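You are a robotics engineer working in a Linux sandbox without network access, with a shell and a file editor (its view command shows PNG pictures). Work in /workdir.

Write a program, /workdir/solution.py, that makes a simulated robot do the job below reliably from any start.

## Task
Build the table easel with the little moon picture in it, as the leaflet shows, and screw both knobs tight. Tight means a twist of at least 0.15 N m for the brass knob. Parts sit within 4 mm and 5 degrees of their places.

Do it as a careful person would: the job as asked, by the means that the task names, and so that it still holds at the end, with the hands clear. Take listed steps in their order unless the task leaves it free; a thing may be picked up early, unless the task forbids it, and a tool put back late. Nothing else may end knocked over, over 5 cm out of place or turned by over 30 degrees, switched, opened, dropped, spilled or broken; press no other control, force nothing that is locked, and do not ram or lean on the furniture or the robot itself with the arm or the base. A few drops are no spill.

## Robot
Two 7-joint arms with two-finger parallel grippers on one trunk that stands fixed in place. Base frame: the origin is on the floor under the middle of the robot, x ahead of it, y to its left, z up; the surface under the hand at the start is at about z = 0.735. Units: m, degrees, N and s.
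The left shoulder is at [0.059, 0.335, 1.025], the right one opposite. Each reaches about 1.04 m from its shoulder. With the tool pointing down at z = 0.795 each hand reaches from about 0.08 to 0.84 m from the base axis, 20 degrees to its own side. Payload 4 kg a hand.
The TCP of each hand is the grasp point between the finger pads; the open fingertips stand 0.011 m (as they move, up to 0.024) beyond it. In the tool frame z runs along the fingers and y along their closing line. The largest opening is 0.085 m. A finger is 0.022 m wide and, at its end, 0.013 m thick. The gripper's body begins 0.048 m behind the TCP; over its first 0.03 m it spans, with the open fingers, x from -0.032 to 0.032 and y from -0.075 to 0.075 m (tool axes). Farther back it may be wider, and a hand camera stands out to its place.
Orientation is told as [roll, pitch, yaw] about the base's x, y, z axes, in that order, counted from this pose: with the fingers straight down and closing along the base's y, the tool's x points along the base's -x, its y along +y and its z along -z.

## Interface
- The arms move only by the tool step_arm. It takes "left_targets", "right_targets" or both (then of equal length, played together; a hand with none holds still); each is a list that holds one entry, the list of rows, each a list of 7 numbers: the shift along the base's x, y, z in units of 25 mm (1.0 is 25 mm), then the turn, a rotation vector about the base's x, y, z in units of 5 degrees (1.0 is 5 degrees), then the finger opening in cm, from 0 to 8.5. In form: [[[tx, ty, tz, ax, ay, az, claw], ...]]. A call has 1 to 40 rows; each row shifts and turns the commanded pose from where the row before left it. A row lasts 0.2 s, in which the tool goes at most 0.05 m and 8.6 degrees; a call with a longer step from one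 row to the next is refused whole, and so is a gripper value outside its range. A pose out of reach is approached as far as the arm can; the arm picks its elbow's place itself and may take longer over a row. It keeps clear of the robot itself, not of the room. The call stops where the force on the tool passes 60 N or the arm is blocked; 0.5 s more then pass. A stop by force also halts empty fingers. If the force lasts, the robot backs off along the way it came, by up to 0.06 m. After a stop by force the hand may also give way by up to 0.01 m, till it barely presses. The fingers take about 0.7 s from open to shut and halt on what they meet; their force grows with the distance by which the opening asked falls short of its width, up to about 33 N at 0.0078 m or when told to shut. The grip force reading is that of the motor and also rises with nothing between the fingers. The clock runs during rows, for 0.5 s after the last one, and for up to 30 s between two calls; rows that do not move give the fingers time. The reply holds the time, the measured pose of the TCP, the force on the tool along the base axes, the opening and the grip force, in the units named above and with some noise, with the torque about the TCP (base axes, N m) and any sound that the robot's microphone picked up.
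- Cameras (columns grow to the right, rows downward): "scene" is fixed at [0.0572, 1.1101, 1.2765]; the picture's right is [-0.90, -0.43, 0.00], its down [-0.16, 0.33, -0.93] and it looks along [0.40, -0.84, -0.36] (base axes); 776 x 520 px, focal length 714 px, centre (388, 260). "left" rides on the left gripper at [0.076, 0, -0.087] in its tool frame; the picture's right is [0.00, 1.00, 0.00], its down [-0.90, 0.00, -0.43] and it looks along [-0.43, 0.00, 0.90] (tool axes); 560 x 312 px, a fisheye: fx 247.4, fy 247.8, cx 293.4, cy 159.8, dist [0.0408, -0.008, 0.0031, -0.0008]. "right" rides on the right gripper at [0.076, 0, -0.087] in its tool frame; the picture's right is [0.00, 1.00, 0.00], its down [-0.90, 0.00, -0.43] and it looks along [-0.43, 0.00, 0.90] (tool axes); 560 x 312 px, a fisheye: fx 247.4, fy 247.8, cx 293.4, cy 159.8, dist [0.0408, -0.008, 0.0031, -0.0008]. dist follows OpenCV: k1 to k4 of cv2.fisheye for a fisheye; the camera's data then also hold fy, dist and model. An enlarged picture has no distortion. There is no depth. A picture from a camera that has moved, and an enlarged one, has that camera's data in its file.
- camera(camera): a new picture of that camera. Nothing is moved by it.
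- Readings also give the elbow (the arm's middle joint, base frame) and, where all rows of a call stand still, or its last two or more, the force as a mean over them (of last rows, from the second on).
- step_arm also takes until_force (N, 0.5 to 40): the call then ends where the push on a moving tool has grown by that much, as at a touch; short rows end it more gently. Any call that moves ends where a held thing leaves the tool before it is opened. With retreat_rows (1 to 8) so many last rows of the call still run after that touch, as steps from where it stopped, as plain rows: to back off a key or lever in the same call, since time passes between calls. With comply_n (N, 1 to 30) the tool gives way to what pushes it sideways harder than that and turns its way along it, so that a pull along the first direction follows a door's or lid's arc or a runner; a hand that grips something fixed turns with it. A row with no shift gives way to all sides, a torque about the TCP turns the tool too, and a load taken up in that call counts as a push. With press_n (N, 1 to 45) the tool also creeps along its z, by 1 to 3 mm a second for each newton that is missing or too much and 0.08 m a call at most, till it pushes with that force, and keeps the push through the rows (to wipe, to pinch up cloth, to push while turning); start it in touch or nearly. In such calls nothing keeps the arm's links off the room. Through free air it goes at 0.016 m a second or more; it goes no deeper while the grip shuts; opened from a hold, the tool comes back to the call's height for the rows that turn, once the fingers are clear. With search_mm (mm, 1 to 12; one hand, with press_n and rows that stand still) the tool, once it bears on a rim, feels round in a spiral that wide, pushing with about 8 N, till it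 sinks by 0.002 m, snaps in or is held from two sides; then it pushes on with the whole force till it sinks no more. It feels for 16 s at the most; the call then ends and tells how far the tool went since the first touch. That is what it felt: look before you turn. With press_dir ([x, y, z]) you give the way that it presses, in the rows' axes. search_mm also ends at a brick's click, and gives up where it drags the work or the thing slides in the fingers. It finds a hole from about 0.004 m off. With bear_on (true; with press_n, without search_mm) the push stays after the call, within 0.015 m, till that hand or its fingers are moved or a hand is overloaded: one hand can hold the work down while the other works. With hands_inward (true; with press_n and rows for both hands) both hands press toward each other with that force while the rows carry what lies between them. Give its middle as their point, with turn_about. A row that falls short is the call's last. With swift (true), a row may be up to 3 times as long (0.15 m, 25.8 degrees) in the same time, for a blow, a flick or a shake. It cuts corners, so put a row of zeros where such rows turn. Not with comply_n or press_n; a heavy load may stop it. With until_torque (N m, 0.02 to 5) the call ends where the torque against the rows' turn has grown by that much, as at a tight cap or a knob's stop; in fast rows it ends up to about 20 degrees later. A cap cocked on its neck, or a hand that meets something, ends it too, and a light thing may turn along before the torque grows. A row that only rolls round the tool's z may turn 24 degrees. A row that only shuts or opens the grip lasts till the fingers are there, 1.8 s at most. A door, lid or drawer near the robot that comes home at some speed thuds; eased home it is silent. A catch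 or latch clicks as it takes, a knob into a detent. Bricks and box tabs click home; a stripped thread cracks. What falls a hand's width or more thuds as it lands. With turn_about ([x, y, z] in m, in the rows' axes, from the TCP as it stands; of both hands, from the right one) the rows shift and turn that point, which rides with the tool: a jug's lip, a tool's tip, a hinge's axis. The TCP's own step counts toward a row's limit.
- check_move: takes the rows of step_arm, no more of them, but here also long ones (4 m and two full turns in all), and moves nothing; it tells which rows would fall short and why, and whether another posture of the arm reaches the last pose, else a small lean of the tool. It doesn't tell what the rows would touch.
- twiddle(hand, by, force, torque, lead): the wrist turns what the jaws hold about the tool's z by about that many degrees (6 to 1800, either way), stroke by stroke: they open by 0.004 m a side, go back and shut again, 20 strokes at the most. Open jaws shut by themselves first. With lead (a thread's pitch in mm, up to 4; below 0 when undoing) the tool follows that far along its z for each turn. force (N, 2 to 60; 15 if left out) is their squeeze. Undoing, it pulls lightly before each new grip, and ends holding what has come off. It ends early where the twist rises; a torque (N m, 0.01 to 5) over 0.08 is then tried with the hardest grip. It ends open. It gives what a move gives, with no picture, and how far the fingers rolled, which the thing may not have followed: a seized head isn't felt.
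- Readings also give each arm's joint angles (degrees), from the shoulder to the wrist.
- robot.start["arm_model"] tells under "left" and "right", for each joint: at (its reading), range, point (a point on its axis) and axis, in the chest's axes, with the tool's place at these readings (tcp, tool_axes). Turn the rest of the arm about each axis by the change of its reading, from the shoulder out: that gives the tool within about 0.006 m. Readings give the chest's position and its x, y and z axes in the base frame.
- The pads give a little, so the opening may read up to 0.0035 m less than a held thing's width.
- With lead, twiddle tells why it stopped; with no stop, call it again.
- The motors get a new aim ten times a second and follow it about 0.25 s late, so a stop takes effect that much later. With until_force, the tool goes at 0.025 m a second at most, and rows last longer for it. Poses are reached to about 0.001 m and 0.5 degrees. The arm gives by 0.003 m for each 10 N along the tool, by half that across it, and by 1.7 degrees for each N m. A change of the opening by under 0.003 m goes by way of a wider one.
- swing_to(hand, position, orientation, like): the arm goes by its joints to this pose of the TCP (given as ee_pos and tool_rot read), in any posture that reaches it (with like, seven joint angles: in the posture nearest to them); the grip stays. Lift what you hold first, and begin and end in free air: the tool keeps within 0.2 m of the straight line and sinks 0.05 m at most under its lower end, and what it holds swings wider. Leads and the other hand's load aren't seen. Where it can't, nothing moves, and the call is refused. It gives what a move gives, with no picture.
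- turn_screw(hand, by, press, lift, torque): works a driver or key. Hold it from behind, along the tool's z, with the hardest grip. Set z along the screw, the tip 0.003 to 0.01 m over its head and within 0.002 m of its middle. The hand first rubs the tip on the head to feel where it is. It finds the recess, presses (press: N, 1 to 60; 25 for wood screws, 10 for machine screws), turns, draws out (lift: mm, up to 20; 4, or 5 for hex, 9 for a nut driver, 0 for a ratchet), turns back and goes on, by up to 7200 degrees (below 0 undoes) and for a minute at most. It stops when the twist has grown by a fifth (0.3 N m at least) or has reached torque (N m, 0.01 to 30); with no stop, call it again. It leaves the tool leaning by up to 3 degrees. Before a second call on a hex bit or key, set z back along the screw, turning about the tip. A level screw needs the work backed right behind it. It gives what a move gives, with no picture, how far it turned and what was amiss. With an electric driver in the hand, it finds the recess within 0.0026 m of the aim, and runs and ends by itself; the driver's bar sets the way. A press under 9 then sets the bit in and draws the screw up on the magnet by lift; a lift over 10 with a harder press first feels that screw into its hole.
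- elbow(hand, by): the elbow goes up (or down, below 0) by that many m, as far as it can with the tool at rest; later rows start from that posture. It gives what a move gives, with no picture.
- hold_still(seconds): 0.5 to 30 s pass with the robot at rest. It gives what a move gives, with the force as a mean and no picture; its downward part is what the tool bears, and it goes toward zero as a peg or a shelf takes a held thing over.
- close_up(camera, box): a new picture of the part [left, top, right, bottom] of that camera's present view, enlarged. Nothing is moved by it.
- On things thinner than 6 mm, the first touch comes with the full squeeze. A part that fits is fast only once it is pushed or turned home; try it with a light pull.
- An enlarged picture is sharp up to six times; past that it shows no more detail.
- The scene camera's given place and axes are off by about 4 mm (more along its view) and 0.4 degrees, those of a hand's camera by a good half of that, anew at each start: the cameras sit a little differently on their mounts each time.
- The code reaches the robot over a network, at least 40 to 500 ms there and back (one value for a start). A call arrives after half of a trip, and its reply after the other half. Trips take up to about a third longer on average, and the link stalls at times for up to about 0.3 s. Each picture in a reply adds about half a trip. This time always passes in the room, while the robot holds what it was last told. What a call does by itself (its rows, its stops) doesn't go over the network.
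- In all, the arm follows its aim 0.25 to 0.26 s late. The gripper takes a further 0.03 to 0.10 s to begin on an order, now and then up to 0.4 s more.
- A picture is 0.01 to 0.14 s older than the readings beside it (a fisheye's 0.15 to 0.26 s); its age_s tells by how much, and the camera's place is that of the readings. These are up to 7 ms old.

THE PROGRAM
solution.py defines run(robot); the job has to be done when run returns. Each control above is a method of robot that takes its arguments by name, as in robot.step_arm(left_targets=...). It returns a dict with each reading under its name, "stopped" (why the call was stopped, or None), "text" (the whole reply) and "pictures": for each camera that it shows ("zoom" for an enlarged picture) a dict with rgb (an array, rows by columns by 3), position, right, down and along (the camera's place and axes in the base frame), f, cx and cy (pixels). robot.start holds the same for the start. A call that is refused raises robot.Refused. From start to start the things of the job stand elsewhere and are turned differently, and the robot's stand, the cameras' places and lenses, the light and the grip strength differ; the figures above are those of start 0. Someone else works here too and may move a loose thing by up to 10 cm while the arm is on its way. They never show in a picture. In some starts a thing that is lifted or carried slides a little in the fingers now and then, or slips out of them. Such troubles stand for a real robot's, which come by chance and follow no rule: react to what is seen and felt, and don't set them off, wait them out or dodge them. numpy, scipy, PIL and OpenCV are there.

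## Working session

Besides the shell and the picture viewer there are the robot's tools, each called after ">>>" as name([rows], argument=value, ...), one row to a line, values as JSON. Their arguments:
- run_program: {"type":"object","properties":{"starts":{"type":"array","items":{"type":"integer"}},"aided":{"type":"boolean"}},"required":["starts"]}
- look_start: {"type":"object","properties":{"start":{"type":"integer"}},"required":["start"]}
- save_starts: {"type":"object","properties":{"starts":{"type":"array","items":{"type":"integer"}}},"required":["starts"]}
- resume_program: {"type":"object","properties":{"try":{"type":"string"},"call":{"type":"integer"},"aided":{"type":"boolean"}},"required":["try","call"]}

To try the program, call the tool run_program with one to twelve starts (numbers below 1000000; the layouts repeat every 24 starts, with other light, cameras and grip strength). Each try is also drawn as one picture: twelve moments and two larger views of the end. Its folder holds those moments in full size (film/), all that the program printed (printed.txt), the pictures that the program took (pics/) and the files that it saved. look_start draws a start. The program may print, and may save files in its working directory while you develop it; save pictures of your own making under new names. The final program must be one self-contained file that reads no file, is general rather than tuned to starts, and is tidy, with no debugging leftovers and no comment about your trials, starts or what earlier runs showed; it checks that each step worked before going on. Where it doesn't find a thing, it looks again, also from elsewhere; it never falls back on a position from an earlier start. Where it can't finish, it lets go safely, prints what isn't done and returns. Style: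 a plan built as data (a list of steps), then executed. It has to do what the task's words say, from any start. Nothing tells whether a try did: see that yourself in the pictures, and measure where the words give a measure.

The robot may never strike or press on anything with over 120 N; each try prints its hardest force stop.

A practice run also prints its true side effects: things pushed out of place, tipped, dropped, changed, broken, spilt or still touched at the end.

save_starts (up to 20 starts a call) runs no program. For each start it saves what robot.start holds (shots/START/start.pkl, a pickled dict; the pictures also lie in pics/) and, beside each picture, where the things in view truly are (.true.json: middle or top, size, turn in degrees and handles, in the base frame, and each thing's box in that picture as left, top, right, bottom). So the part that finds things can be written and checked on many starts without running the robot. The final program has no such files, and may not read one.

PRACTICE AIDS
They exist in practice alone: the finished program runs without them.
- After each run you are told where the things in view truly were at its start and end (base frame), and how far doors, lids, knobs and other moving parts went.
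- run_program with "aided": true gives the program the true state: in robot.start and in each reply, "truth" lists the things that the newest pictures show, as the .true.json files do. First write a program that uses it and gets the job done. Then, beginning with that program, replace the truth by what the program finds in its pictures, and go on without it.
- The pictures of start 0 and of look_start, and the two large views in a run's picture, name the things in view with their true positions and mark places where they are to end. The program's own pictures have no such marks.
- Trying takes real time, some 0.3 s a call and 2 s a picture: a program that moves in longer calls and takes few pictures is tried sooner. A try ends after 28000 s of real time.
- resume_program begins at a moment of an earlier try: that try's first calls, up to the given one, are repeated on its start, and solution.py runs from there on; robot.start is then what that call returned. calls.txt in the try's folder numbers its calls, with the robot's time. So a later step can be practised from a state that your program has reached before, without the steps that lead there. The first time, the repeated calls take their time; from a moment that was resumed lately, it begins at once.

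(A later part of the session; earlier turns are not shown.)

View /workdir/runs/016_start11/film.png

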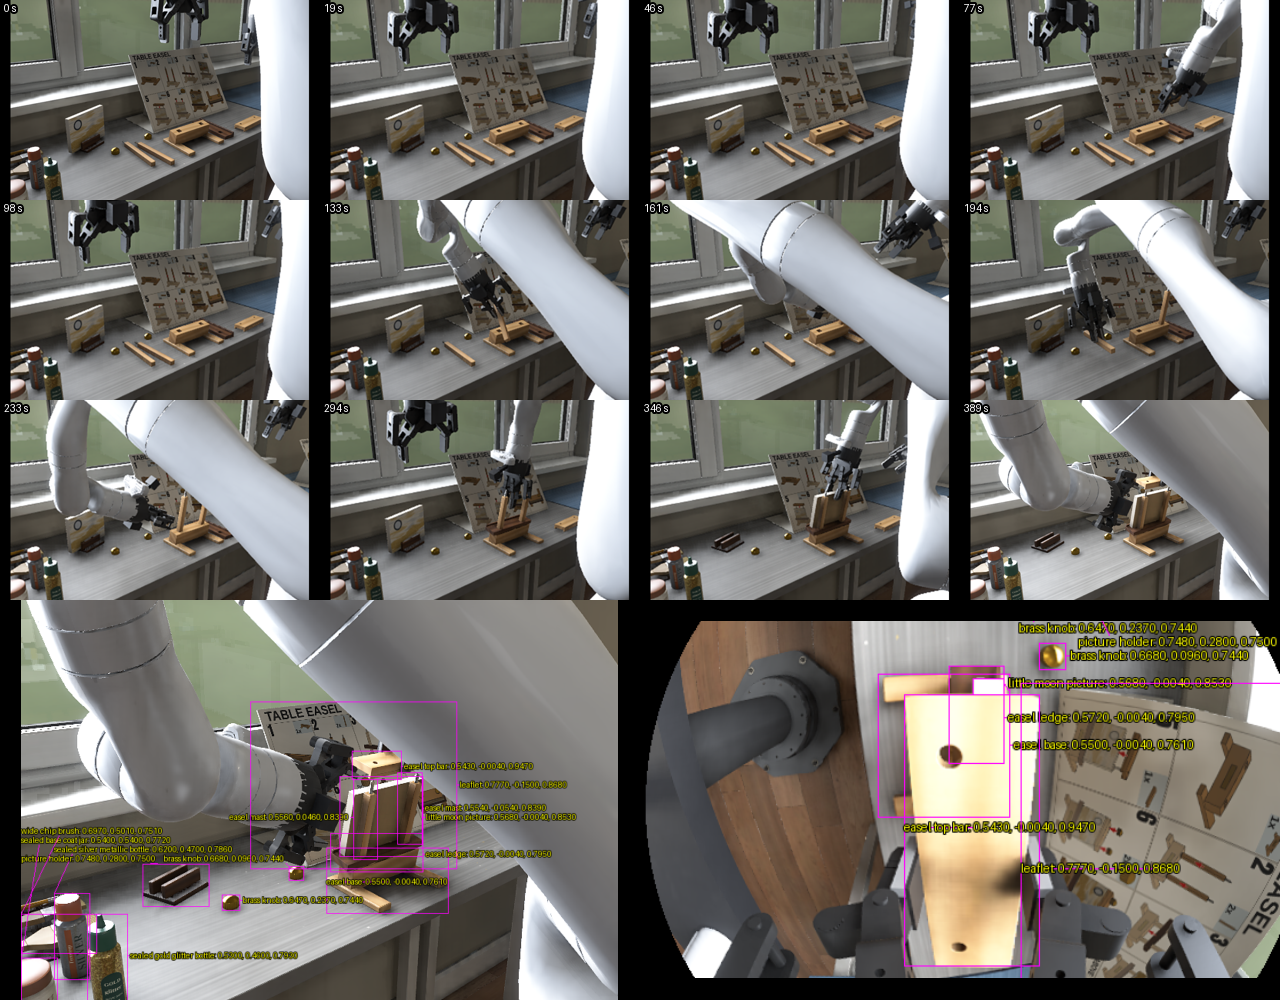

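```bash
cd /workdir/dev; export OMP_NUM_THREADS=1; ./tr.sh 016_start7 100 146 150 | grep "==\|base\|!!" ; grep close_up ../runs/016_start7/trace.txt | tail -12 | cut -c1-140; cat > show.py <<'E'
from rl import *
# show.py run n1 n2 ... : views with believed parts overlaid (parts as after the last fit that used the view)
r=sys.argv[1]; D=views(r); F=records(r,'fits'); ims=[]
for n in map(int,sys.argv[2:]):
    v=mkview(D[n]); parts=v.parts
    for f in F:
        if n in [x[0] for x in f['views']]: parts=f['parts']
    inner=lambda k:Boxes.join(SH[a].inner.at(p) for j,(a,p) in enumerate(parts) if j!=k)
    sc=min(640/v.image.shape[1],480/v.image.shape[0]); im=cv2.resize(np.ascontiguousarray((255*(v.image/255.)**.75).astype(np.uint8)[...,::-1]),None,fx=sc,fy=sc); txt=''
    for k,(a,p) in enumerate(parts):
        wd=max(1.2,.6*v.pixels_per_mm(apply(p,SH[a].middle)))
        pts,al,m,w=match(SH[a],p,v,inner(k),2*wd)
        for u,mm,ww in zip((v.project(pts)+.5)*sc-.5,m,w): cv2.circle(im,(int(u[0]*16),int(u[1]*16)),20,(255,0,0) if ww>.5 and abs(mm)<wd else (0,0,255),-1,cv2.LINE_AA,4)
        if len(pts)>5: txt+=' %s %.2f'%(a[:4],support(SH[a],p,[v],inner(k))[1])
    print(n,v.arm,v.image.shape,'px/mm %.1f'%v.pixels_per_mm(parts[0][1][:3,3]),txt); o=np.zeros((480,640,3),np.uint8); o[:im.shape[0],:im.shape[1]]=im; ims.append(o)
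sheet(ims,2)
E
grep close_up ../runs/016_start11/trace.txt | tail -3 | cut -c1-100
```

```text
   refit base True (560.9 -2.3 735.0 | -0.1 -0.1 90.4) moved (-0.5 -0.1 -0.0 | -0.0 -0.0 0.3) [0.73 0.38 0.72]
      base (560.9 -2.3 735.0 | -0.1 -0.1 90.4)  
== 5 slide the ledge down the masts call 128 cpu50
!! TROUBLE the base is not in sight mount/review/search_table
      base (560.9 -2.3 735.0 | -0.1 -0.1 90.4)  lost
117 t264.4 close_up {'camera': 'left', 'box': [248, 5, 338, 305]}    <action/mount/insert/_pic/picture>
119 t272.8 close_up {'camera': 'right', 'box': [213, 1, 388, 182]}    <action/mount/insert/_pic/picture>
127 t305.1 close_up {'camera': 'right', 'box': [213, 2, 367, 164]}    <action/mount/insert/_pic/picture>
131 t317.8 close_up {'camera': 'left', 'box': [143, 0, 443, 200]}    <action/mount/review/_pic/picture>
132 t317.8 close_up {'camera': 'right', 'box': [143, 0, 443, 200]}    <action/mount/review/_pic/picture>
134 t322.4 close_up {'camera': 'left', 'box': [143, 0, 443, 200]}    <mount/review/search_table/look_down/_pic/picture>
136 t326.6 close_up {'camera': 'left', 'box': [143, 0, 443, 200]}    <mount/review/search_table/look_down/_pic/picture>
138 t330.9 close_up {'camera': 'left', 'box': [143, 0, 443, 200]}    <mount/review/search_table/look_down/_pic/picture>
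140 t334.6 close_up {'camera': 'right', 'box': [143, 0, 443, 200]}    <mount/review/search_table/look_down/_pic/picture>
142 t339.2 close_up {'camera': 'right', 'box': [143, 0, 443, 200]}    <mount/review/search_table/look_down/_pic/picture>
144 t344.2 close_up {'camera': 'left', 'box': [143, 0, 443, 200]}    <mount/review/search_table/look_down/_pic/picture>
146 t349.6 close_up {'camera': 'left', 'box': [143, 0, 443, 200]}    <mount/review/search_table/look_down/_pic/picture>
198 t384.3 close_up {'camera': 'left', 'box': [177, 42, 392, 168]}    <action/mount/insert/_pic/pict
199 t384.3 close_up {'camera': 'right', 'box': [191, 32, 394, 312]}    <action/mount/insert/_pic/pic
202 t388.6 close_up {'camera': 'left', 'box': [177, 42, 392, 168]}    <action/mount/insert/_pic/pict
```

```bash
cd /workdir/dev; export OMP_NUM_THREADS=1; python3 show.py 016_start7 127 131 132 119; cp /tmp/m.png /tmp/m1.png; python3 show.py 016_start11 198 199 202 172; ./tr.sh 016_start7 118 131 170 | grep -v "^    "
```

```text
127 right (560, 560, 3) px/mm 1.9  base 0.15 pict 0.61 pict 0.73 ledg 0.71 mast 0.83 mast 0.32
131 left (560, 560, 3) px/mm 0.7  base 0.48 pict 0.91 pict 0.70 ledg 0.23 mast 0.48 knob 0.94 knob 0.97
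132 right (560, 560, 3) px/mm 0.7  base 0.46 ledg 0.79 top  0.77 mast 0.02
119 right (560, 560, 3) px/mm 1.7  base 0.72 pict 0.59 ledg 0.70 mast 0.78 mast 0.82
198 left (560, 560, 3) px/mm 1.5  base 0.71 pict 0.67 ledg 0.23 top  0.48 mast 0.74 mast 0.67 knob 0.61
199 right (560, 560, 3) px/mm 1.3  base 0.73 ledg 0.18 top  0.70 knob 0.89
202 left (560, 560, 3) px/mm 1.5  base 0.70 pict 0.63 ledg 0.20 top  0.45 mast 0.75 mast 0.66 knob 0.63
118 t272.8 R n26 p[420.2 -68.7 1044.6] r[18.5 -35.3 -3.8] F[0.0 0.3 0.0] T[-0.01 0.01 -0.01] w85.4   <aim/tr>
   refit base True (560.9 -2.3 735.0 | -0.1 -0.1 90.4) moved (-0.5 -0.1 -0.0 | -0.0 -0.0 0.3) [0.73 0.38 0.72]
   refit mast True (567.6 -52.7 747.5 | 9.3 -0.7 -88.7) moved (0.0 -0.1 -0.0 | -0.1 -0.2 -0.1) [0.38 0.02 0.82]
   refit mast True (557.5 48.8 796.7 | 10.1 0.5 -90.8) moved (-0.0 -0.1 -0.8 | 0.2 0.2 -1.0) [0.75 0.49 0.78]
120 t275.0 L n2 p[539.6 69.6 897.9] r[41.5 -74.4 -129.1] F[0.4 -0.4 -0.8] T[-0.03 0.04 -0.02] w14.3   <insert/settle>
121 t276.3 {until_force: 4}  L n2 p[540.7 68.7 888.4] r[41.7 -74.4 -129.2] F[0.9 0.0 0.3] T[-0.01 0.0 0.01] w14.3   <insert/feel>
122 t279.2 {until_force: 3}  L n10 p[542.8 68.6 882.3] r[41.9 -74.3 -129.5] F[0.4 0.3 0.2] T[-0.02 -0.07 0.02] w14.3 STOP[row 10 (left hand): touch]  <push_home/feel>
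123 t298.9 {press_n: 10 press_dir: [0.175 0.002 -0.984] search_mm: 3}  L n3 p[545.3 69.2 849.6] r[43.7 -74.3 -132.8] F[2.8 -2.8 7.7] T[-0.33 -0.22 0.02] w14.3  [the left 
124 t301.4 {press_n: 10 press_dir: [0.175 0.002 -0.984]}  L n8 p[545.6 69.7 849.5] r[43.7 -74.5 -133.7] F[1.6 -0.8 11.1] T[-0.26 -0.11 0.06] w14.3   <insert/push_home>
125 t303.1 L n1 p[545.7 70.0 849.8] r[43.7 -74.5 -133.7] F[0.1 0.2 1.1] T[0.0 0.0 0.02] w32.2   <release/set_claw>
126 t305.1 L n6 p[542.1 130.7 854.5] r[39.9 -74.5 -130.5] F[-0.5 0.3 0.6] T[0.0 -0.01 -0.02] w32.2   <insert/release>
   refit mast True (565.4 50.4 747.9 | 10.2 -0.5 -88.8) moved (-2.8 -1.6 -2.1 | 0.1 -0.5 0.9) [0.83]
128 t311.9 R n24 p[499.3 -330.6 1069.5] r[-9.0 19.7 177.6] F[0.3 0.0 0.2] T[0.03 -0.01 0.0] w85.4   <go/tr>
== 5 slide the ledge down the masts call 128 cpu50
129 t316.0 L n16 p[497.1 328.6 1070.3] r[8.9 20.1 -178.0] F[-0.3 1.1 0.3] T[0.03 0.0 -0.02] w32.2   <go/tr>
130 t317.8 L n1 p[497.0 328.7 1069.9] r[8.9 20.1 -177.9] F[0.2 0.2 0.7] T[0.0 0.01 0.0] w85.0   <park/set_claw>Traceback (most recent call last):
  File "/workdir/dev/show.py", line 5, in <module>
    v=mkview(D[n]); parts=v.parts
             ~^^^
KeyError: 172
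```

View /tmp/m1.png

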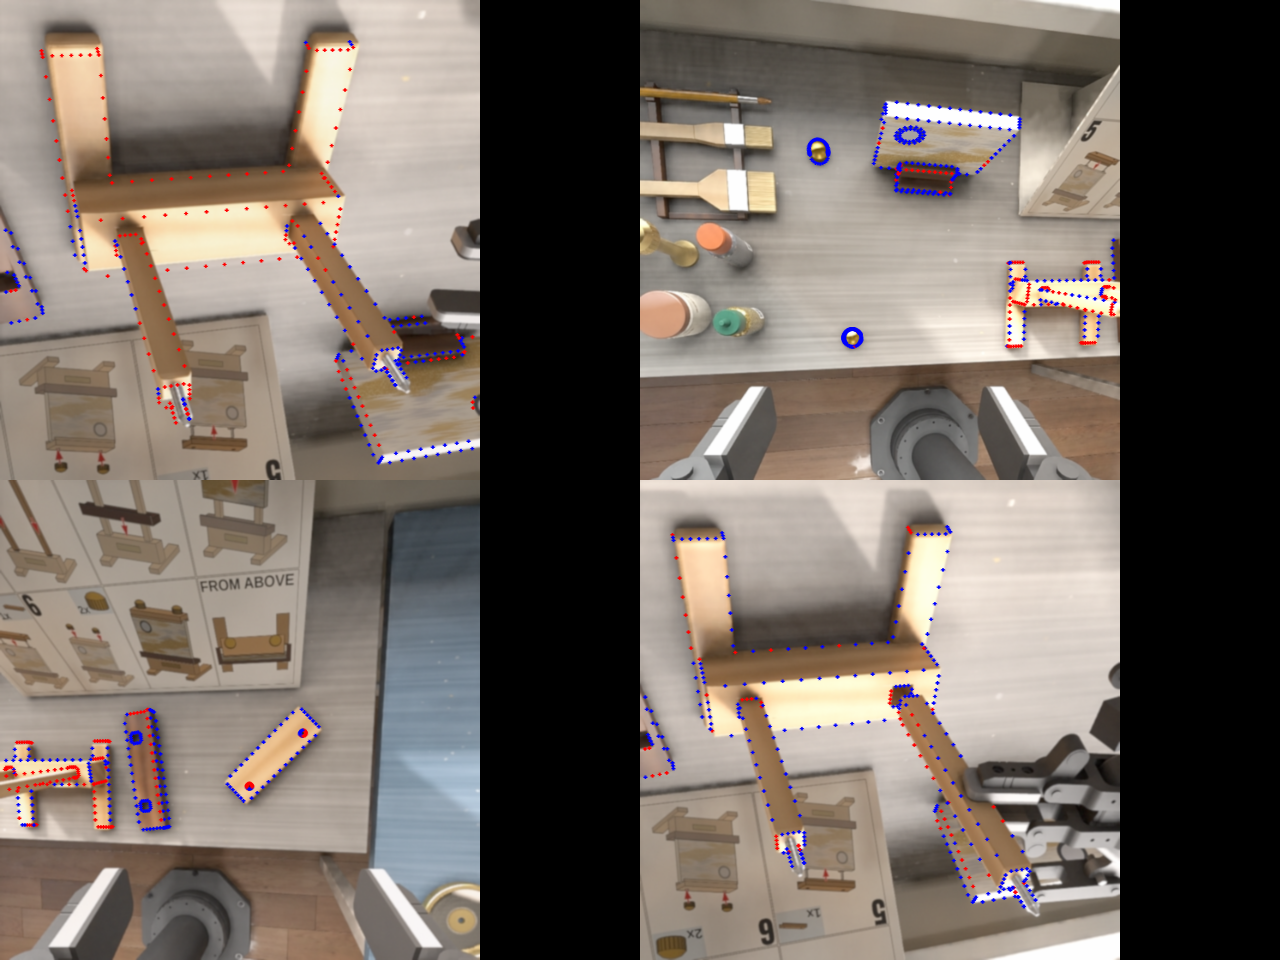

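```bash
cd /workdir && ls && wc -l src/* dev/* && cat build.sh && cat src/10_geometry* src/20_shapes*
```

```text
__pycache__
build.sh
dev
pics
runs
shots
solution.py
src
start0
   146 src/10_geometry.py
   165 src/20_shapes.py
   230 src/25_vision.py
   212 src/30_arms.py
   281 src/40_workplace.py
   188 src/50_handling.py
   324 src/60_steps.py
     5 dev/ds.py
    12 dev/e1.py
    37 dev/e2.py
    47 dev/e3.py
    31 dev/e4.py
    43 dev/e5.py
    27 dev/iktest.py
     3 dev/kall.sh
    77 dev/kin.py
     9 dev/lay.py
    17 dev/lib.py
   133 dev/meas.py
    13 dev/meas2.py
    36 dev/meas3.py
    10 dev/mont.py
    58 dev/p1.pkl
    23 dev/rl.py
    16 dev/show.py
     9 dev/t1.py
    16 dev/t2.py
     8 dev/t3.py
    14 dev/t4.py
   106 dev/tail.py
     3 dev/tr.sh
    41 dev/v1.py
    16 dev/v1b.py
    14 dev/v2.py
    16 dev/v3.py
    32 dev/v4.py
    39 dev/why.py
    19 dev/why2.py
    37 dev/xlib.py
  2513 total
#!/bin/bash
# build.sh [dev] [extra python lines]
cd /workdir; cat src/*.py > solution.py
if [ "$1" = dev ]; then cat dev/tail.py >> solution.py; shift; for l in "$@"; do echo "$l" >> solution.py; done; fi
python3 -m py_compile solution.py
"""Build the table easel with the moon picture in it and screw both knobs tight.

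The hand cameras find every part by fitting its edges; each move is simulated for reach and
clearance before it is made. PLAN, at the end of the file, lists the steps.
Units are metres, degrees and newtons; a pose is a 4 x 4 matrix in the base frame.
"""
import itertools
from collections import namedtuple

import cv2
import numpy as np
from scipy.spatial.transform import Rotation

MM = 0.001
X, Y, Z = np.eye(3)
TABLE_Z = 0.735


class Trouble(Exception):
    """A step did not work out; it may be tried again."""


# ---------------------------------------------------------------- geometry

def unit(v):
    return v / (np.linalg.norm(v, axis=-1, keepdims=True) + 1e-12)


def cross(a, b):
    return a[..., [1, 2, 0]] * b[..., [2, 0, 1]] - a[..., [2, 0, 1]] * b[..., [1, 2, 0]]


def wrap(angle):
    return (angle + 180.0) % 360.0 - 180.0


def rodrigues(vector):
    return cv2.Rodrigues(np.asarray(vector, float))[0]


def rotation_vector(matrix):
    return Rotation.from_matrix(matrix[:3, :3]).as_rotvec()


def frame(position=(0, 0, 0), axes=None):
    pose = np.eye(4)
    pose[:3, 3] = position
    if axes is not None:
        pose[:3, :3] = axes
    return pose


def shift(x=0.0, y=0.0, z=0.0):
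    return frame((x, y, z))


def spin(axis, angle):
    return frame(axes=rodrigues(np.radians(angle) * axis))


def inverse(pose):
    return frame(-pose[:3, 3] @ pose[:3, :3], pose[:3, :3].T)


def apply(pose, points):
    return np.asarray(points) @ pose[:3, :3].T + pose[:3, 3]


def on_table(x, y, yaw):
    return shift(x, y, TABLE_Z) @ spin(Z, yaw)


def heading(direction):
    return np.degrees(np.arctan2(direction[1], direction[0]))


def distance(a, b):
    return np.linalg.norm(a[:3, 3] - b[:3, 3])


def angle_between(a, b):
    return np.degrees(np.arccos(np.clip(((a[:3, :3] * b[:3, :3]).sum() - 1) / 2, -1, 1)))


class Boxes:
    """A set of oriented boxes, for clearance and for lines of sight."""

    def __init__(self, poses=(), halves=()):
        self.poses = np.reshape(np.asarray(poses, float), (-1, 4, 4))
        self.halves = np.reshape(np.asarray(halves, float), (-1, 3))

    @classmethod
    def spans(cls, *spans):
        """Boxes along the axes, each given as (x0, x1, y0, y1, z0, z1) in mm."""
        ends = np.reshape(np.array(spans, float), (-1, 3, 2)) * MM
        return cls([frame(middle) for middle in ends.mean(2)], np.abs(ends[..., 1] - ends[..., 0]) / 2)

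    @classmethod
    def join(cls, sets):
        sets = [cls(), *sets]
        return cls(np.concatenate([s.poses for s in sets]), np.concatenate([s.halves for s in sets]))

    def __add__(self, other):
        return Boxes.join([self, other])

    def at(self, pose):
        return Boxes(pose @ self.poses, self.halves)

    def grown(self, by):
        return Boxes(self.poses, np.maximum(self.halves + by, 1e-5))

    def corners(self):
        signs = np.array(list(itertools.product((-1, 1), repeat=3)))
        local = signs * self.halves[:, None]
        return local @ self.poses[:, :3, :3].transpose(0, 2, 1) + self.poses[:, None, :3, 3]

    def gap(self, other, enough=0.05):
        """The least separation of the two sets, below 0 where they overlap, at most `enough`."""
        offset = self.poses[:, None, :3, 3] - other.poses[None, :, :3, 3]
        local = np.einsum('nmi,mij->nmj', offset, other.poses[:, :3, :3])
        outside = np.linalg.norm(np.maximum(np.abs(local) - other.halves, 0), axis=2)
        i, j = np.nonzero(outside - np.linalg.norm(self.halves, axis=1)[:, None] < enough)
        if not len(i):
            return enough
        a, b = self.poses[i, :3, :3].transpose(0, 2, 1), other.poses[j, :3, :3].transpose(0, 2, 1)
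        crossed = cross(a[:, :, None], b[:, None]).reshape(-1, 9, 3)
        crossed = np.where(np.linalg.norm(crossed, axis=2, keepdims=True) > 1e-3, unit(crossed), a[:, :1])
        axes = np.concatenate([a, b, crossed], axis=1).transpose(0, 2, 1)
        apart = (np.abs(offset[i, j][:, None] @ axes) - self.halves[i][:, None] @ np.abs(a @ axes)
                 - other.halves[j][:, None] @ np.abs(b @ axes))
        return min(enough, apart[:, 0].max(1).min())

    def contain(self, points):
        local = (points[None] - self.poses[:, None, :3, 3]) @ self.poses[:, :3, :3]
        return (np.abs(local) < self.halves[:, None]).all(2).any(0)

    def hide(self, points, eye):
        """For each point, whether a box lies between it and the eye."""
        axes = self.poses[:, :3, :3]
        start = (points[None] - self.poses[:, None, :3, 3]) @ axes
        way = (eye - points)[None] @ axes + 1e-12
        low, high = (-self.halves[:, None] - start) / way, (self.halves[:, None] - start) / way
        enter, leave = np.minimum(low, high).max(2), np.maximum(low, high).min(2)
        return ((enter < leave) & (leave > 0) & (enter < 1)).any(0)


# ---------------------------------------------------------------- the parts and their edges

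GRAZING = 0.12
SEAT = shift(z=0.0495) @ spin(X, -10)
MAST_X = (-0.05, 0.05)
MAST_LENGTH = 0.158
STUD_LENGTH = 0.022
SOCKET_DEPTH = 0.035
PLATE = 0.012


def edge(a, b, one, other, rounding=0.0, count=None):
    """Samples along an edge: point, tangent, the normals of both faces, and (rounding, 0, 0)."""
    count = count or max(2, round(np.sqrt(np.linalg.norm(b - a) / MM)))
    return np.array([[a + (b - a) * (k + 1) / (count + 1), unit(b - a), one, other, rounding * X]
                     for k in range(count)])


def box_edges(boxes, rounding=0.0):
    """The outer edges of a set of boxes."""
    found = []
    for pose, half in zip(boxes.poses, boxes.halves):
        for k, s, t in itertools.product(range(3), (-1, 1), (-1, 1)):
            along, one, other = np.roll(pose[:3, :3].T, -k, axis=0)
            length, out, up = np.roll(half, -k)
            middle = pose[:3, 3] + s * out * one + t * up * other
            found.append(edge(middle - length * along, middle + length * along, s * one, t * other, rounding * MM))
    found = np.concatenate(found)
    aside = 0.3 * MM * (found[:, 2] - found[:, 3])
    return found[~(boxes.contain(found[:, 0] + aside) | boxes.contain(found[:, 0] - aside))]


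def figure(pose, corners, count=None):
    """The rim of a hole or a painted figure in the xy plane of a pose; corners in mm."""
    points, normal = apply(pose, np.c_[corners, np.zeros(len(corners))] * MM), pose[:3, 2]
    return np.concatenate([edge(a, b, normal, normal, count=count) for a, b in zip(points, np.roll(points, 1, 0))])


def square(pose, side):
    return figure(pose, np.array([(-1, -1), (1, -1), (1, 1), (-1, 1)]) * side / 2)


def circle(pose, radius, count=16):
    angles = np.arange(count) * 2 * np.pi / count
    return figure(pose, np.c_[np.cos(angles), np.sin(angles)] * radius / np.cos(np.pi / count), 1)


def turned(rings, count=48):
    """Samples on a smooth round surface; a ring is (radius, height, tilt of its normal)."""
    found = []
    for (radius, height, tilt), angle in itertools.product(rings, np.arange(count) * 2 * np.pi / count):
        outward = np.array([np.cos(angle), np.sin(angle), 0])
        normal = outward * np.cos(np.radians(tilt)) + Z * np.sin(np.radians(tilt))
        found.append([(radius * outward + height * Z) * MM, 0 * X, normal, normal, 0 * X])
    return np.array(found)


def pale_wood(hue, saturation, brightness):
    return ((hue > 20) & (hue < 80) & (saturation > 0.13)) | (brightness > 1.3)


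def dark_wood(hue, saturation, brightness):
    return (hue < 32) & (saturation > 0.13)


def brass(hue, saturation, brightness):
    return (hue > 32) & (hue < 60) & (saturation > 0.5)


class Shape:
    """A rigid thing: its boxes, its edges, its colour and how it rests on the table."""

    def __init__(self, name, boxes, edges, colour=None, rest=np.eye(4), inset=0.9):
        self.name, self.boxes, self.edges = name, boxes, np.concatenate(edges)
        self.colour, self.rest = colour, rest
        self.inner = boxes.grown(-inset * MM)
        self.core = (self.inner.corners()[0] + self.inner.poses[0, :3, 3]) / 2
        self.middle = self.core.mean(0)

    def outline(self, eye):
        """Points and tangents of the edges that show from an eye, in the thing's own frame."""
        points, tangents, one, other, rounding = self.edges.transpose(1, 0, 2)
        sight = unit(eye - points)
        facing = np.array([(one * sight).sum(1), (other * sight).sum(1)])
        smooth = ~tangents.any(1)
        shown = np.where(smooth, np.abs(facing[0] - 0.02) < 0.07, facing.max(0) > GRAZING)
        tangents = np.where(smooth[:, None], unit(np.cross(one, sight)), tangents)
        rim = unit(np.cross(tangents, sight))
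        rim *= np.sign((rim * (one + other)).sum(1, keepdims=True))
        bulge = np.where(facing.min(0)[:, None] < GRAZING, rim, unit(one + other))
        points = points + rounding[:, :1] * (bulge - one - other)
        shown[shown] = ~self.inner.hide(points[shown], eye)
        return points[shown], tangents[shown]


def base_shape():
    block = Boxes.spans((-75, 75, -17, 17, -40, 0)).at(SEAT)
    feet = Boxes.spans((-79, -53, -49, 81, 0, 11), (53, 79, -49, 81, 0, 11))
    bevels = box_edges(feet, 2.2)
    sockets = [square(SEAT @ shift(x), 14.4) for x in MAST_X]
    return Shape('base', block + feet, [box_edges(block), bevels[bevels[:, 0, 2] > MM], *sockets], pale_wood)


def mast_shape():
    wood, stud = Boxes.spans((-7, 7, -7, 7, 0, 158)), Boxes.spans((-2.5, 2.5, -2.5, 2.5, 158, 180))
    edges = box_edges(wood, 2.0)
    edges[edges[:, 1, 2] != 0, 4] = 0
    thread = turned([(3, height, 0) for height in range(161, 175, 3)])
    return Shape('mast', wood + stud, [edges, thread], pale_wood, shift(z=0.007) @ spin(Y, 90))


def ledge_shape():
    boxes = Boxes.spans((-85, 85, -29, 14, 0, 12), (-85, 85, -29, -24, 12, 18))
    holes = [square(shift(x, 0, PLATE), 15.2) for x in MAST_X]
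    return Shape('ledge', boxes, [box_edges(boxes), *holes], dark_wood)


def bar_shape():
    boxes = Boxes.spans((-70, 70, -29, 14, 6, 18), (-70, 70, -29, -24, 0, 6), (-70, 70, 9, 14, 0, 6))
    holes = [circle(shift(x, 0, 0.018), 4) for x in MAST_X]
    return Shape('top bar', boxes, [box_edges(boxes), *holes], pale_wood)


def picture_shape():
    boxes = Boxes.spans((-75, 75, -7.5, 7.5, 0, 110))
    moon = [circle(shift(-0.042, -0.0075, 0.0812) @ spin(X, 90), radius) for radius in (11.9, 16.4)]
    return Shape('picture', boxes, [box_edges(boxes), *moon], rest=shift(z=0.008))


def holder_shape():
    boxes = Boxes.spans((-40, 40, -35, 35, 0, 8), (-40, 40, -18, -9, 8, 30), (-40, 40, 9, 18, 8, 30))
    return Shape('picture holder', boxes, [box_edges(boxes)])


def knob_shape():
    side = [(12.6, height, 0) for height in (2, 5, 8, 11)]
    dome = [(12.6 * np.cos(a), 12 + 6 * np.sin(a), np.degrees(np.arctan2(12.6 * np.sin(a), 6 * np.cos(a))))
            for a in np.radians((2, 5, 9, 14, 20, 28, 38, 50, 65))]
    foot = circle(np.eye(4), 12.6, 24)
    foot[:, 2], foot[:, 3] = unit(foot[:, 0]), -Z
    return Shape('knob', Boxes.spans((-12, 12, -12, 12, 0, 18)), [turned(side + dome), foot], brass, inset=3.5)


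def leaflet_shape():
    face = spin(X, -29.5) @ spin(X, 90)
    boxes = Boxes.spans((-210, 210, 0, 302, -5, 0)).at(face) + Boxes.spans(
        (-210, 210, 150, 193, 0, 262), (-210, 210, 100, 150, 0, 170), (-210, 210, 50, 100, 0, 82))
    panels = [figure(face, [(x, y), (x + 101, y), (x + 101, y + 132), (x, y + 132)], 4)
              for x in (-202, -101, 0, 101) for y in (9, 141)]
    border = figure(face, [(-210, 0), (210, 0), (210, 302), (-210, 302)], 20)
    return Shape('leaflet', boxes, [border, *panels])


def table_shape():
    """The table's top, from its front edge on, with the wall and the window sill behind it."""
    boxes = Boxes.spans((0, 440, -900, 1200, -60, 0), (440, 600, -900, 1200, -60, 1200),
                        (372, 440, -900, 1200, 108, 146))
    return Shape('table', boxes, [edge(-0.4 * Y, 0.5 * Y, Z, -X, count=90)])


BASE, MAST, LEDGE, BAR = base_shape(), mast_shape(), ledge_shape(), bar_shape()
PICTURE, HOLDER, KNOB = picture_shape(), holder_shape(), knob_shape()
LEAFLET, TABLE = leaflet_shape(), table_shape()
```

```bash
cd /workdir && cat src/25_vision*
```

```text
# ---------------------------------------------------------------- vision

ENOUGH_EDGES = 0.55
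ON_TABLE = (20, 20, 0.05, 0.02, 0.02, 15)
COARSE = (12, 8, 5, 3, 2, 1)
FINE = (3, 2, 1.2, 0.8)
MOUNT_SPREAD = np.r_[1.7 * MM, 1.7 * MM, 3 * MM, np.radians((0.2, 0.2, 0.2))]


def twist_pose(twist):
    return frame(twist[:3], rodrigues(twist[3:]))


class View:
    """An enlarged picture. `mount` is its camera's error (shift, turn), shared by all its pictures."""

    def __init__(self, picture, mount, blockers):
        axes = np.array([picture['right'], picture['down'], picture['along']]).T
        self.given = frame(picture['position'], Rotation.from_matrix(axes).as_matrix())
        self.mount, self.blockers = mount, blockers
        self.focal, self.centre = picture['f'], np.array([picture['cx'], picture['cy']]) - 0.5
        self.image = cv2.GaussianBlur(picture['rgb'].astype(np.float32), (0, 0), 0.7)
        pixels = self.image[::8, ::8].reshape(-1, 3)
        colourfulness = np.ptp(pixels, axis=1) / (pixels.max(1) + 1)
        dull = (colourfulness <= np.percentile(colourfulness, 50)) & (pixels.max(1) < 245)
        self.grey = np.median(pixels[dull], axis=0) + 1 if dull.any() else np.full(3, 200.0)

    @property
    def pose(self):
        return self.given @ twist_pose(self.mount)

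    def project(self, points):
        local = apply(inverse(self.pose), points)
        return self.focal * local[..., :2] / np.maximum(local[..., 2:], 1e-4) + self.centre

    def pixels_per_mm(self, point):
        return self.focal * MM / max(apply(inverse(self.pose), point)[2], 0.08)

    def shows(self, points, blockers):
        pixels = self.project(points)
        shown = ((pixels > 5) & (pixels < np.array(self.image.shape[1::-1]) - 6)).all(1)
        shown[shown] = ~(self.blockers + blockers).hide(points[shown], self.pose[:3, 3])
        return shown

    def sample(self, pixels):
        """The colours at a two-dimensional array of pixel places."""
        return cv2.remap(self.image, pixels.astype(np.float32), None, cv2.INTER_LINEAR,
                         borderMode=cv2.BORDER_REPLICATE)

    def tint(self, pixels):
        """Hue, saturation and brightness, relative to the grey of the picture."""
        return cv2.split(cv2.cvtColor((self.sample(pixels) / self.grey).astype(np.float32), cv2.COLOR_RGB2HSV))

    def edges_near(self, pixels, along, window):
        """How far across its direction each edge really is, and how plainly it shows (0 to 1)."""
        steps = np.arange(-window - 2, window + 2.1, 0.5)
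        across = pixels[:, None] + (along[:, ::-1] * (-1, 1))[:, None] * steps[:, None]
        profile = sum(self.sample(across + k * along[:, None]) for k in (-1.5, 0, 1.5)) / 3
        slope = np.linalg.norm(profile[:, 2:] - profile[:, :-2], axis=2) / (profile[:, 1:-1].mean(2) + 60)
        before, here, after = slope[:, :-2], slope[:, 1:-1], slope[:, 2:]
        merit = np.sqrt(here) * np.exp(-(steps[2:-2] / window) ** 2) * ((here >= before) & (here > after))
        best = np.arange(len(pixels)), merit.argmax(1)
        finer = (before - after)[best] / ((before + after - 2 * here)[best] - 1e-9) / 4
        plainness = ((here[best] - 0.025) / 0.075).clip(0, 1) * (merit[best] > 0)
        return steps[2:-2][best[1]] + finer.clip(-1, 1), plainness


def match(shape, pose, view, blockers, window):
    """The edges of a thing in one view: points, directions in the picture, misses and weights."""
    points, tangents = shape.outline(apply(inverse(pose), view.pose[:3, 3]))
    points, tangents = apply(pose, points), tangents @ pose[:3, :3].T
    shown = view.shows(points, blockers)
    points, pixels = points[shown], view.project(points[shown])
    along = unit(view.project(points + 1e-4 * tangents[shown]) - pixels)
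    misses, weights = view.edges_near(pixels, along, window) if len(points) else (np.zeros(0),) * 2
    return points, along, misses, weights


def fit(shape, pose, views, blockers, spread=ON_TABLE, pivot=None, windows=COARSE, calibrate=False):
    """Move a pose till the thing's edges lie on those in the views.

    spread (mm and degrees, in the pivot's axes) tells how far it may be off, windows (mm) how far
    to look for an edge in each round. With calibrate, the cameras' mounts are fitted too.
    """
    pivot = frame(apply(pose, shape.middle)) if pivot is None else pivot
    local, twist = inverse(pivot) @ pose, np.zeros(6)
    mounts = list({id(view.mount): view.mount for view in views}.values()) if calibrate else []
    spread = np.r_[np.multiply(spread[:3], MM), np.radians(spread[3:]), np.tile(MOUNT_SPREAD, len(mounts))]
    for window in windows:
        found = []
        for view in views:
            width = max(2.0, window * view.pixels_per_mm(apply(pose, shape.middle)))
            points, along, miss, weight = match(shape, pose, view, blockers, width)
            camera = view.pose
            seen, across = apply(inverse(camera), points), along[:, ::-1] * (-1, 1)
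            rate = view.focal / seen[:, 2:] * np.c_[across, -(across * seen[:, :2]).sum(1) / seen[:, 2]]
            push = rate @ camera[:3, :3].T @ pivot[:3, :3]
            columns = [push, np.cross(apply(inverse(pivot), points), push)]
            columns += [-np.c_[rate, np.cross(seen, rate)] * (view.mount is mount) for mount in mounts]
            found.append((np.hstack(columns), miss, weight, np.full(len(miss), width)))
        rows, misses, weights, widths = map(np.concatenate, zip(*found))
        step, state = np.zeros(len(spread)), np.concatenate([twist, *mounts])
        for scale in (1.0, 0.5, 0.3, 0.2):
            trust = weights / (1 + ((misses - rows @ step) / np.maximum(widths * scale, 0.5)) ** 2)
            step = np.linalg.solve((rows.T * trust) @ rows + np.diag(spread ** -2.0),
                                   (rows.T * trust) @ misses - state / spread ** 2)
        for k, unknown in enumerate([twist, *mounts]):
            unknown += step[6 * k:6 * k + 6]
        pose = pivot @ twist_pose(twist) @ local
    return pose


def support(shape, pose, views, blockers, tolerance=0.6):
    """How well the views bear out a pose: the weight of the evidence, and the share of edges found."""
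    hits, coloured = [], []
    for view in views:
        width = max(1.2, tolerance * view.pixels_per_mm(apply(pose, shape.middle)))
        _, _, misses, weights = match(shape, pose, view, blockers, 2 * width)
        hits.extend(weights * np.exp(-(misses / width) ** 2 / 2))
        core = apply(pose, shape.core)
        core = core[view.shows(core, blockers)]
        if shape.colour and len(core):
            coloured.extend(shape.colour(*view.tint(view.project(core)[None]))[0])
    found = sum(hits) * min(1.0, 2 * np.mean(coloured or [0.5]))
    return found - 0.45 * len(hits), found / max(len(hits), 25)


def best_fit(shape, guesses, views, blockers, tolerance=0.6, **options):
    """Of several guesses, the fitted pose that the views bear out best, or None."""
    poses = [fit(shape, guess, views, blockers, **options) for guess in guesses]
    rated = [(*support(shape, pose, views, blockers, tolerance), k) for k, pose in enumerate(poses)]
    borne_out = [(evidence, k) for evidence, share, k in rated if share > ENOUGH_EDGES]
    return poses[max(borne_out)[1]] if borne_out else None


def table_grid(area, cell, height):
    x, y = np.meshgrid(np.arange(*area[0], cell), np.arange(*area[1], cell))
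    return np.dstack([x, y, np.full_like(x, TABLE_Z + height)])


def shown_on_grid(view, grid, blockers, every=4):
    coarse = grid[every // 2::every, every // 2::every]
    shown = view.shows(coarse.reshape(-1, 3), blockers).reshape(coarse.shape[:2])
    return cv2.resize(shown.astype(np.float32), grid.shape[1::-1])


def peaks(score, count, apart):
    score = score.copy()
    for _ in range(count):
        _, best, _, (column, row) = cv2.minMaxLoc(score)
        if best > 0.15:
            yield row, column
        cv2.circle(score, (column, row), apart, 0, -1)


def guess_by_outline(shape, rest, views, blockers, area, count=4, cell=0.0025):
    """Poses at which the rim of the thing's top lies on edges in the views."""
    points = apply(rest, shape.edges[:, 0])
    tangents, one, other = (shape.edges[:, k] @ rest[:3, :3].T for k in (1, 2, 3))
    level = tangents.any(1) & (np.abs(tangents[:, 2]) < 0.3) & (np.maximum(one[:, 2], other[:, 2]) > 0.7)
    rim = level & (points[:, 2] > points[level, 2].max() - 0.007)
    middle = (points[rim].max(0) + points[rim].min(0)) / 2
    grid = table_grid(area, cell, middle[2])
    maps, seen = np.zeros((8, *grid.shape[:2]), np.float32), 0
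    for view in views:
        flat, shown = np.log(view.sample(view.project(grid)) + 60), shown_on_grid(view, grid, blockers)
        gx, gy = cv2.Sobel(flat, -1, 1, 0), cv2.Sobel(flat, -1, 0, 1)
        slopes = [np.linalg.norm(gx * np.sin(a) - gy * np.cos(a), axis=2) for a in np.arange(8) * np.pi / 8]
        for k in range(8):
            plain = ((slopes[k] - slopes[k - 4] - 0.15) / 0.6).clip(0, 1).astype(np.float32)
            maps[k] += shown * cv2.GaussianBlur(cv2.dilate(plain, None), (0, 0), 0.8)
        seen = seen + shown
    pad, (rows, columns) = int(0.1 / cell), grid.shape[:2]
    maps = np.pad(maps / np.maximum(seen, 1), ((0, 0), (pad, pad), (pad, pad)))
    yaws, scores = np.arange(0, 360, 5), []
    for yaw in yaws:
        offsets = np.round(apply(spin(Z, yaw), points[rim] - middle) / cell).astype(int) + pad
        ways = np.round((heading(tangents[rim].T) + yaw) / 22.5).astype(int) % 8
        scores.append(sum(maps[k, j:j + rows, i:i + columns] for (i, j, _), k in zip(offsets, ways)) / len(ways))
    best = yaws[np.argmax(scores, axis=0)]
    return [on_table(*grid[at][:2], best[at] + flip) @ shift(*-middle[:2]) @ rest
            for at in peaks(np.max(scores, axis=0), count, int(0.015 / cell)) for flip in (0, 180)]


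def guess_by_colour(shape, rest, views, blockers, area, count=4, cell=0.0025):
    """Poses at which a small round thing lies on a spot of its colour."""
    middle = apply(rest, shape.middle)
    grid = table_grid(area, cell, middle[2])
    shown = [shown_on_grid(view, grid, blockers) for view in views]
    spots = sum(s * shape.colour(*view.tint(view.project(grid))) for s, view in zip(shown, views))
    spots = spots / np.maximum(sum(shown), 1)
    score = cv2.GaussianBlur(spots, (0, 0), 0.006 / cell) - cv2.GaussianBlur(spots, (0, 0), 0.02 / cell)
    return [on_table(*grid[at][:2], turn) @ shift(2 * MM) @ shift(*-middle[:2]) @ rest
            for at in peaks(score, count, int(0.02 / cell)) for turn in (0, 120, 240)]


def search(shape, views, blockers, area, tolerance=0.6):
    """The pose of a thing that rests somewhere on the table, or None."""
    guess, windows = (guess_by_colour, (4, 3, 2, 1)) if shape is KNOB else (guess_by_outline, COARSE)
    guesses = [pose for pose in guess(shape, shape.rest, views, blockers, area)
               if shape.boxes.at(pose).gap(blockers) > -6 * MM]
    return best_fit(shape, guesses, views, blockers, tolerance, windows=windows)


def clutter(views, known, area, cell=0.005, coarse=4):
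    """Columns that hold all the colourful things on the table which are not among the known ones."""
    grid = table_grid(area, cell, 0)
    heights, verdicts = np.zeros(grid.shape[:2], np.float32), []
    for view in views:
        hue, saturation, brightness = view.tint(view.project(grid))
        colourful = (saturation > 0.25) & (brightness > 0.5) & ((hue < 185) | (hue > 260))
        colourful = cv2.dilate(cv2.erode(colourful.astype(np.float32), np.ones((2, 2))), None)
        verdicts.append((2 * colourful - 1) * (shown_on_grid(view, grid, known.grown(0.008), 1) > 0.5))
    standing = np.ones(grid.shape[:2], bool)
    for height in np.arange(0.01, 0.14, 0.01):
        votes = []
        for view, verdict in zip(views, verdicts):
            eye = view.pose[:3, 3]
            behind = eye + (grid - eye) * (eye[2] - TABLE_Z) / (eye[2] - TABLE_Z - height)
            places = (behind - grid[0, 0])[..., :2] / cell
            votes.append(cv2.remap(verdict, places.astype(np.float32), None, cv2.INTER_NEAREST))
        filled = (np.min(votes, axis=0) >= 0) & (np.sum(votes, axis=0) >= 2)
        heights[filled & standing] = height + 0.01
        standing &= cv2.dilate(filled.astype(np.uint8), np.ones((5, 5))) > 0
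    tops = cv2.dilate(heights, np.ones((coarse, coarse)), anchor=(0, 0))[::coarse, ::coarse]
    middles = grid[::coarse, ::coarse][tops > 0] + (coarse - 1) * cell / 2 * (X + Y)
    return Boxes([frame(middle) for middle in middles],
                 [(coarse * cell / 2, coarse * cell / 2, top) for top in tops[tops > 0]])
```

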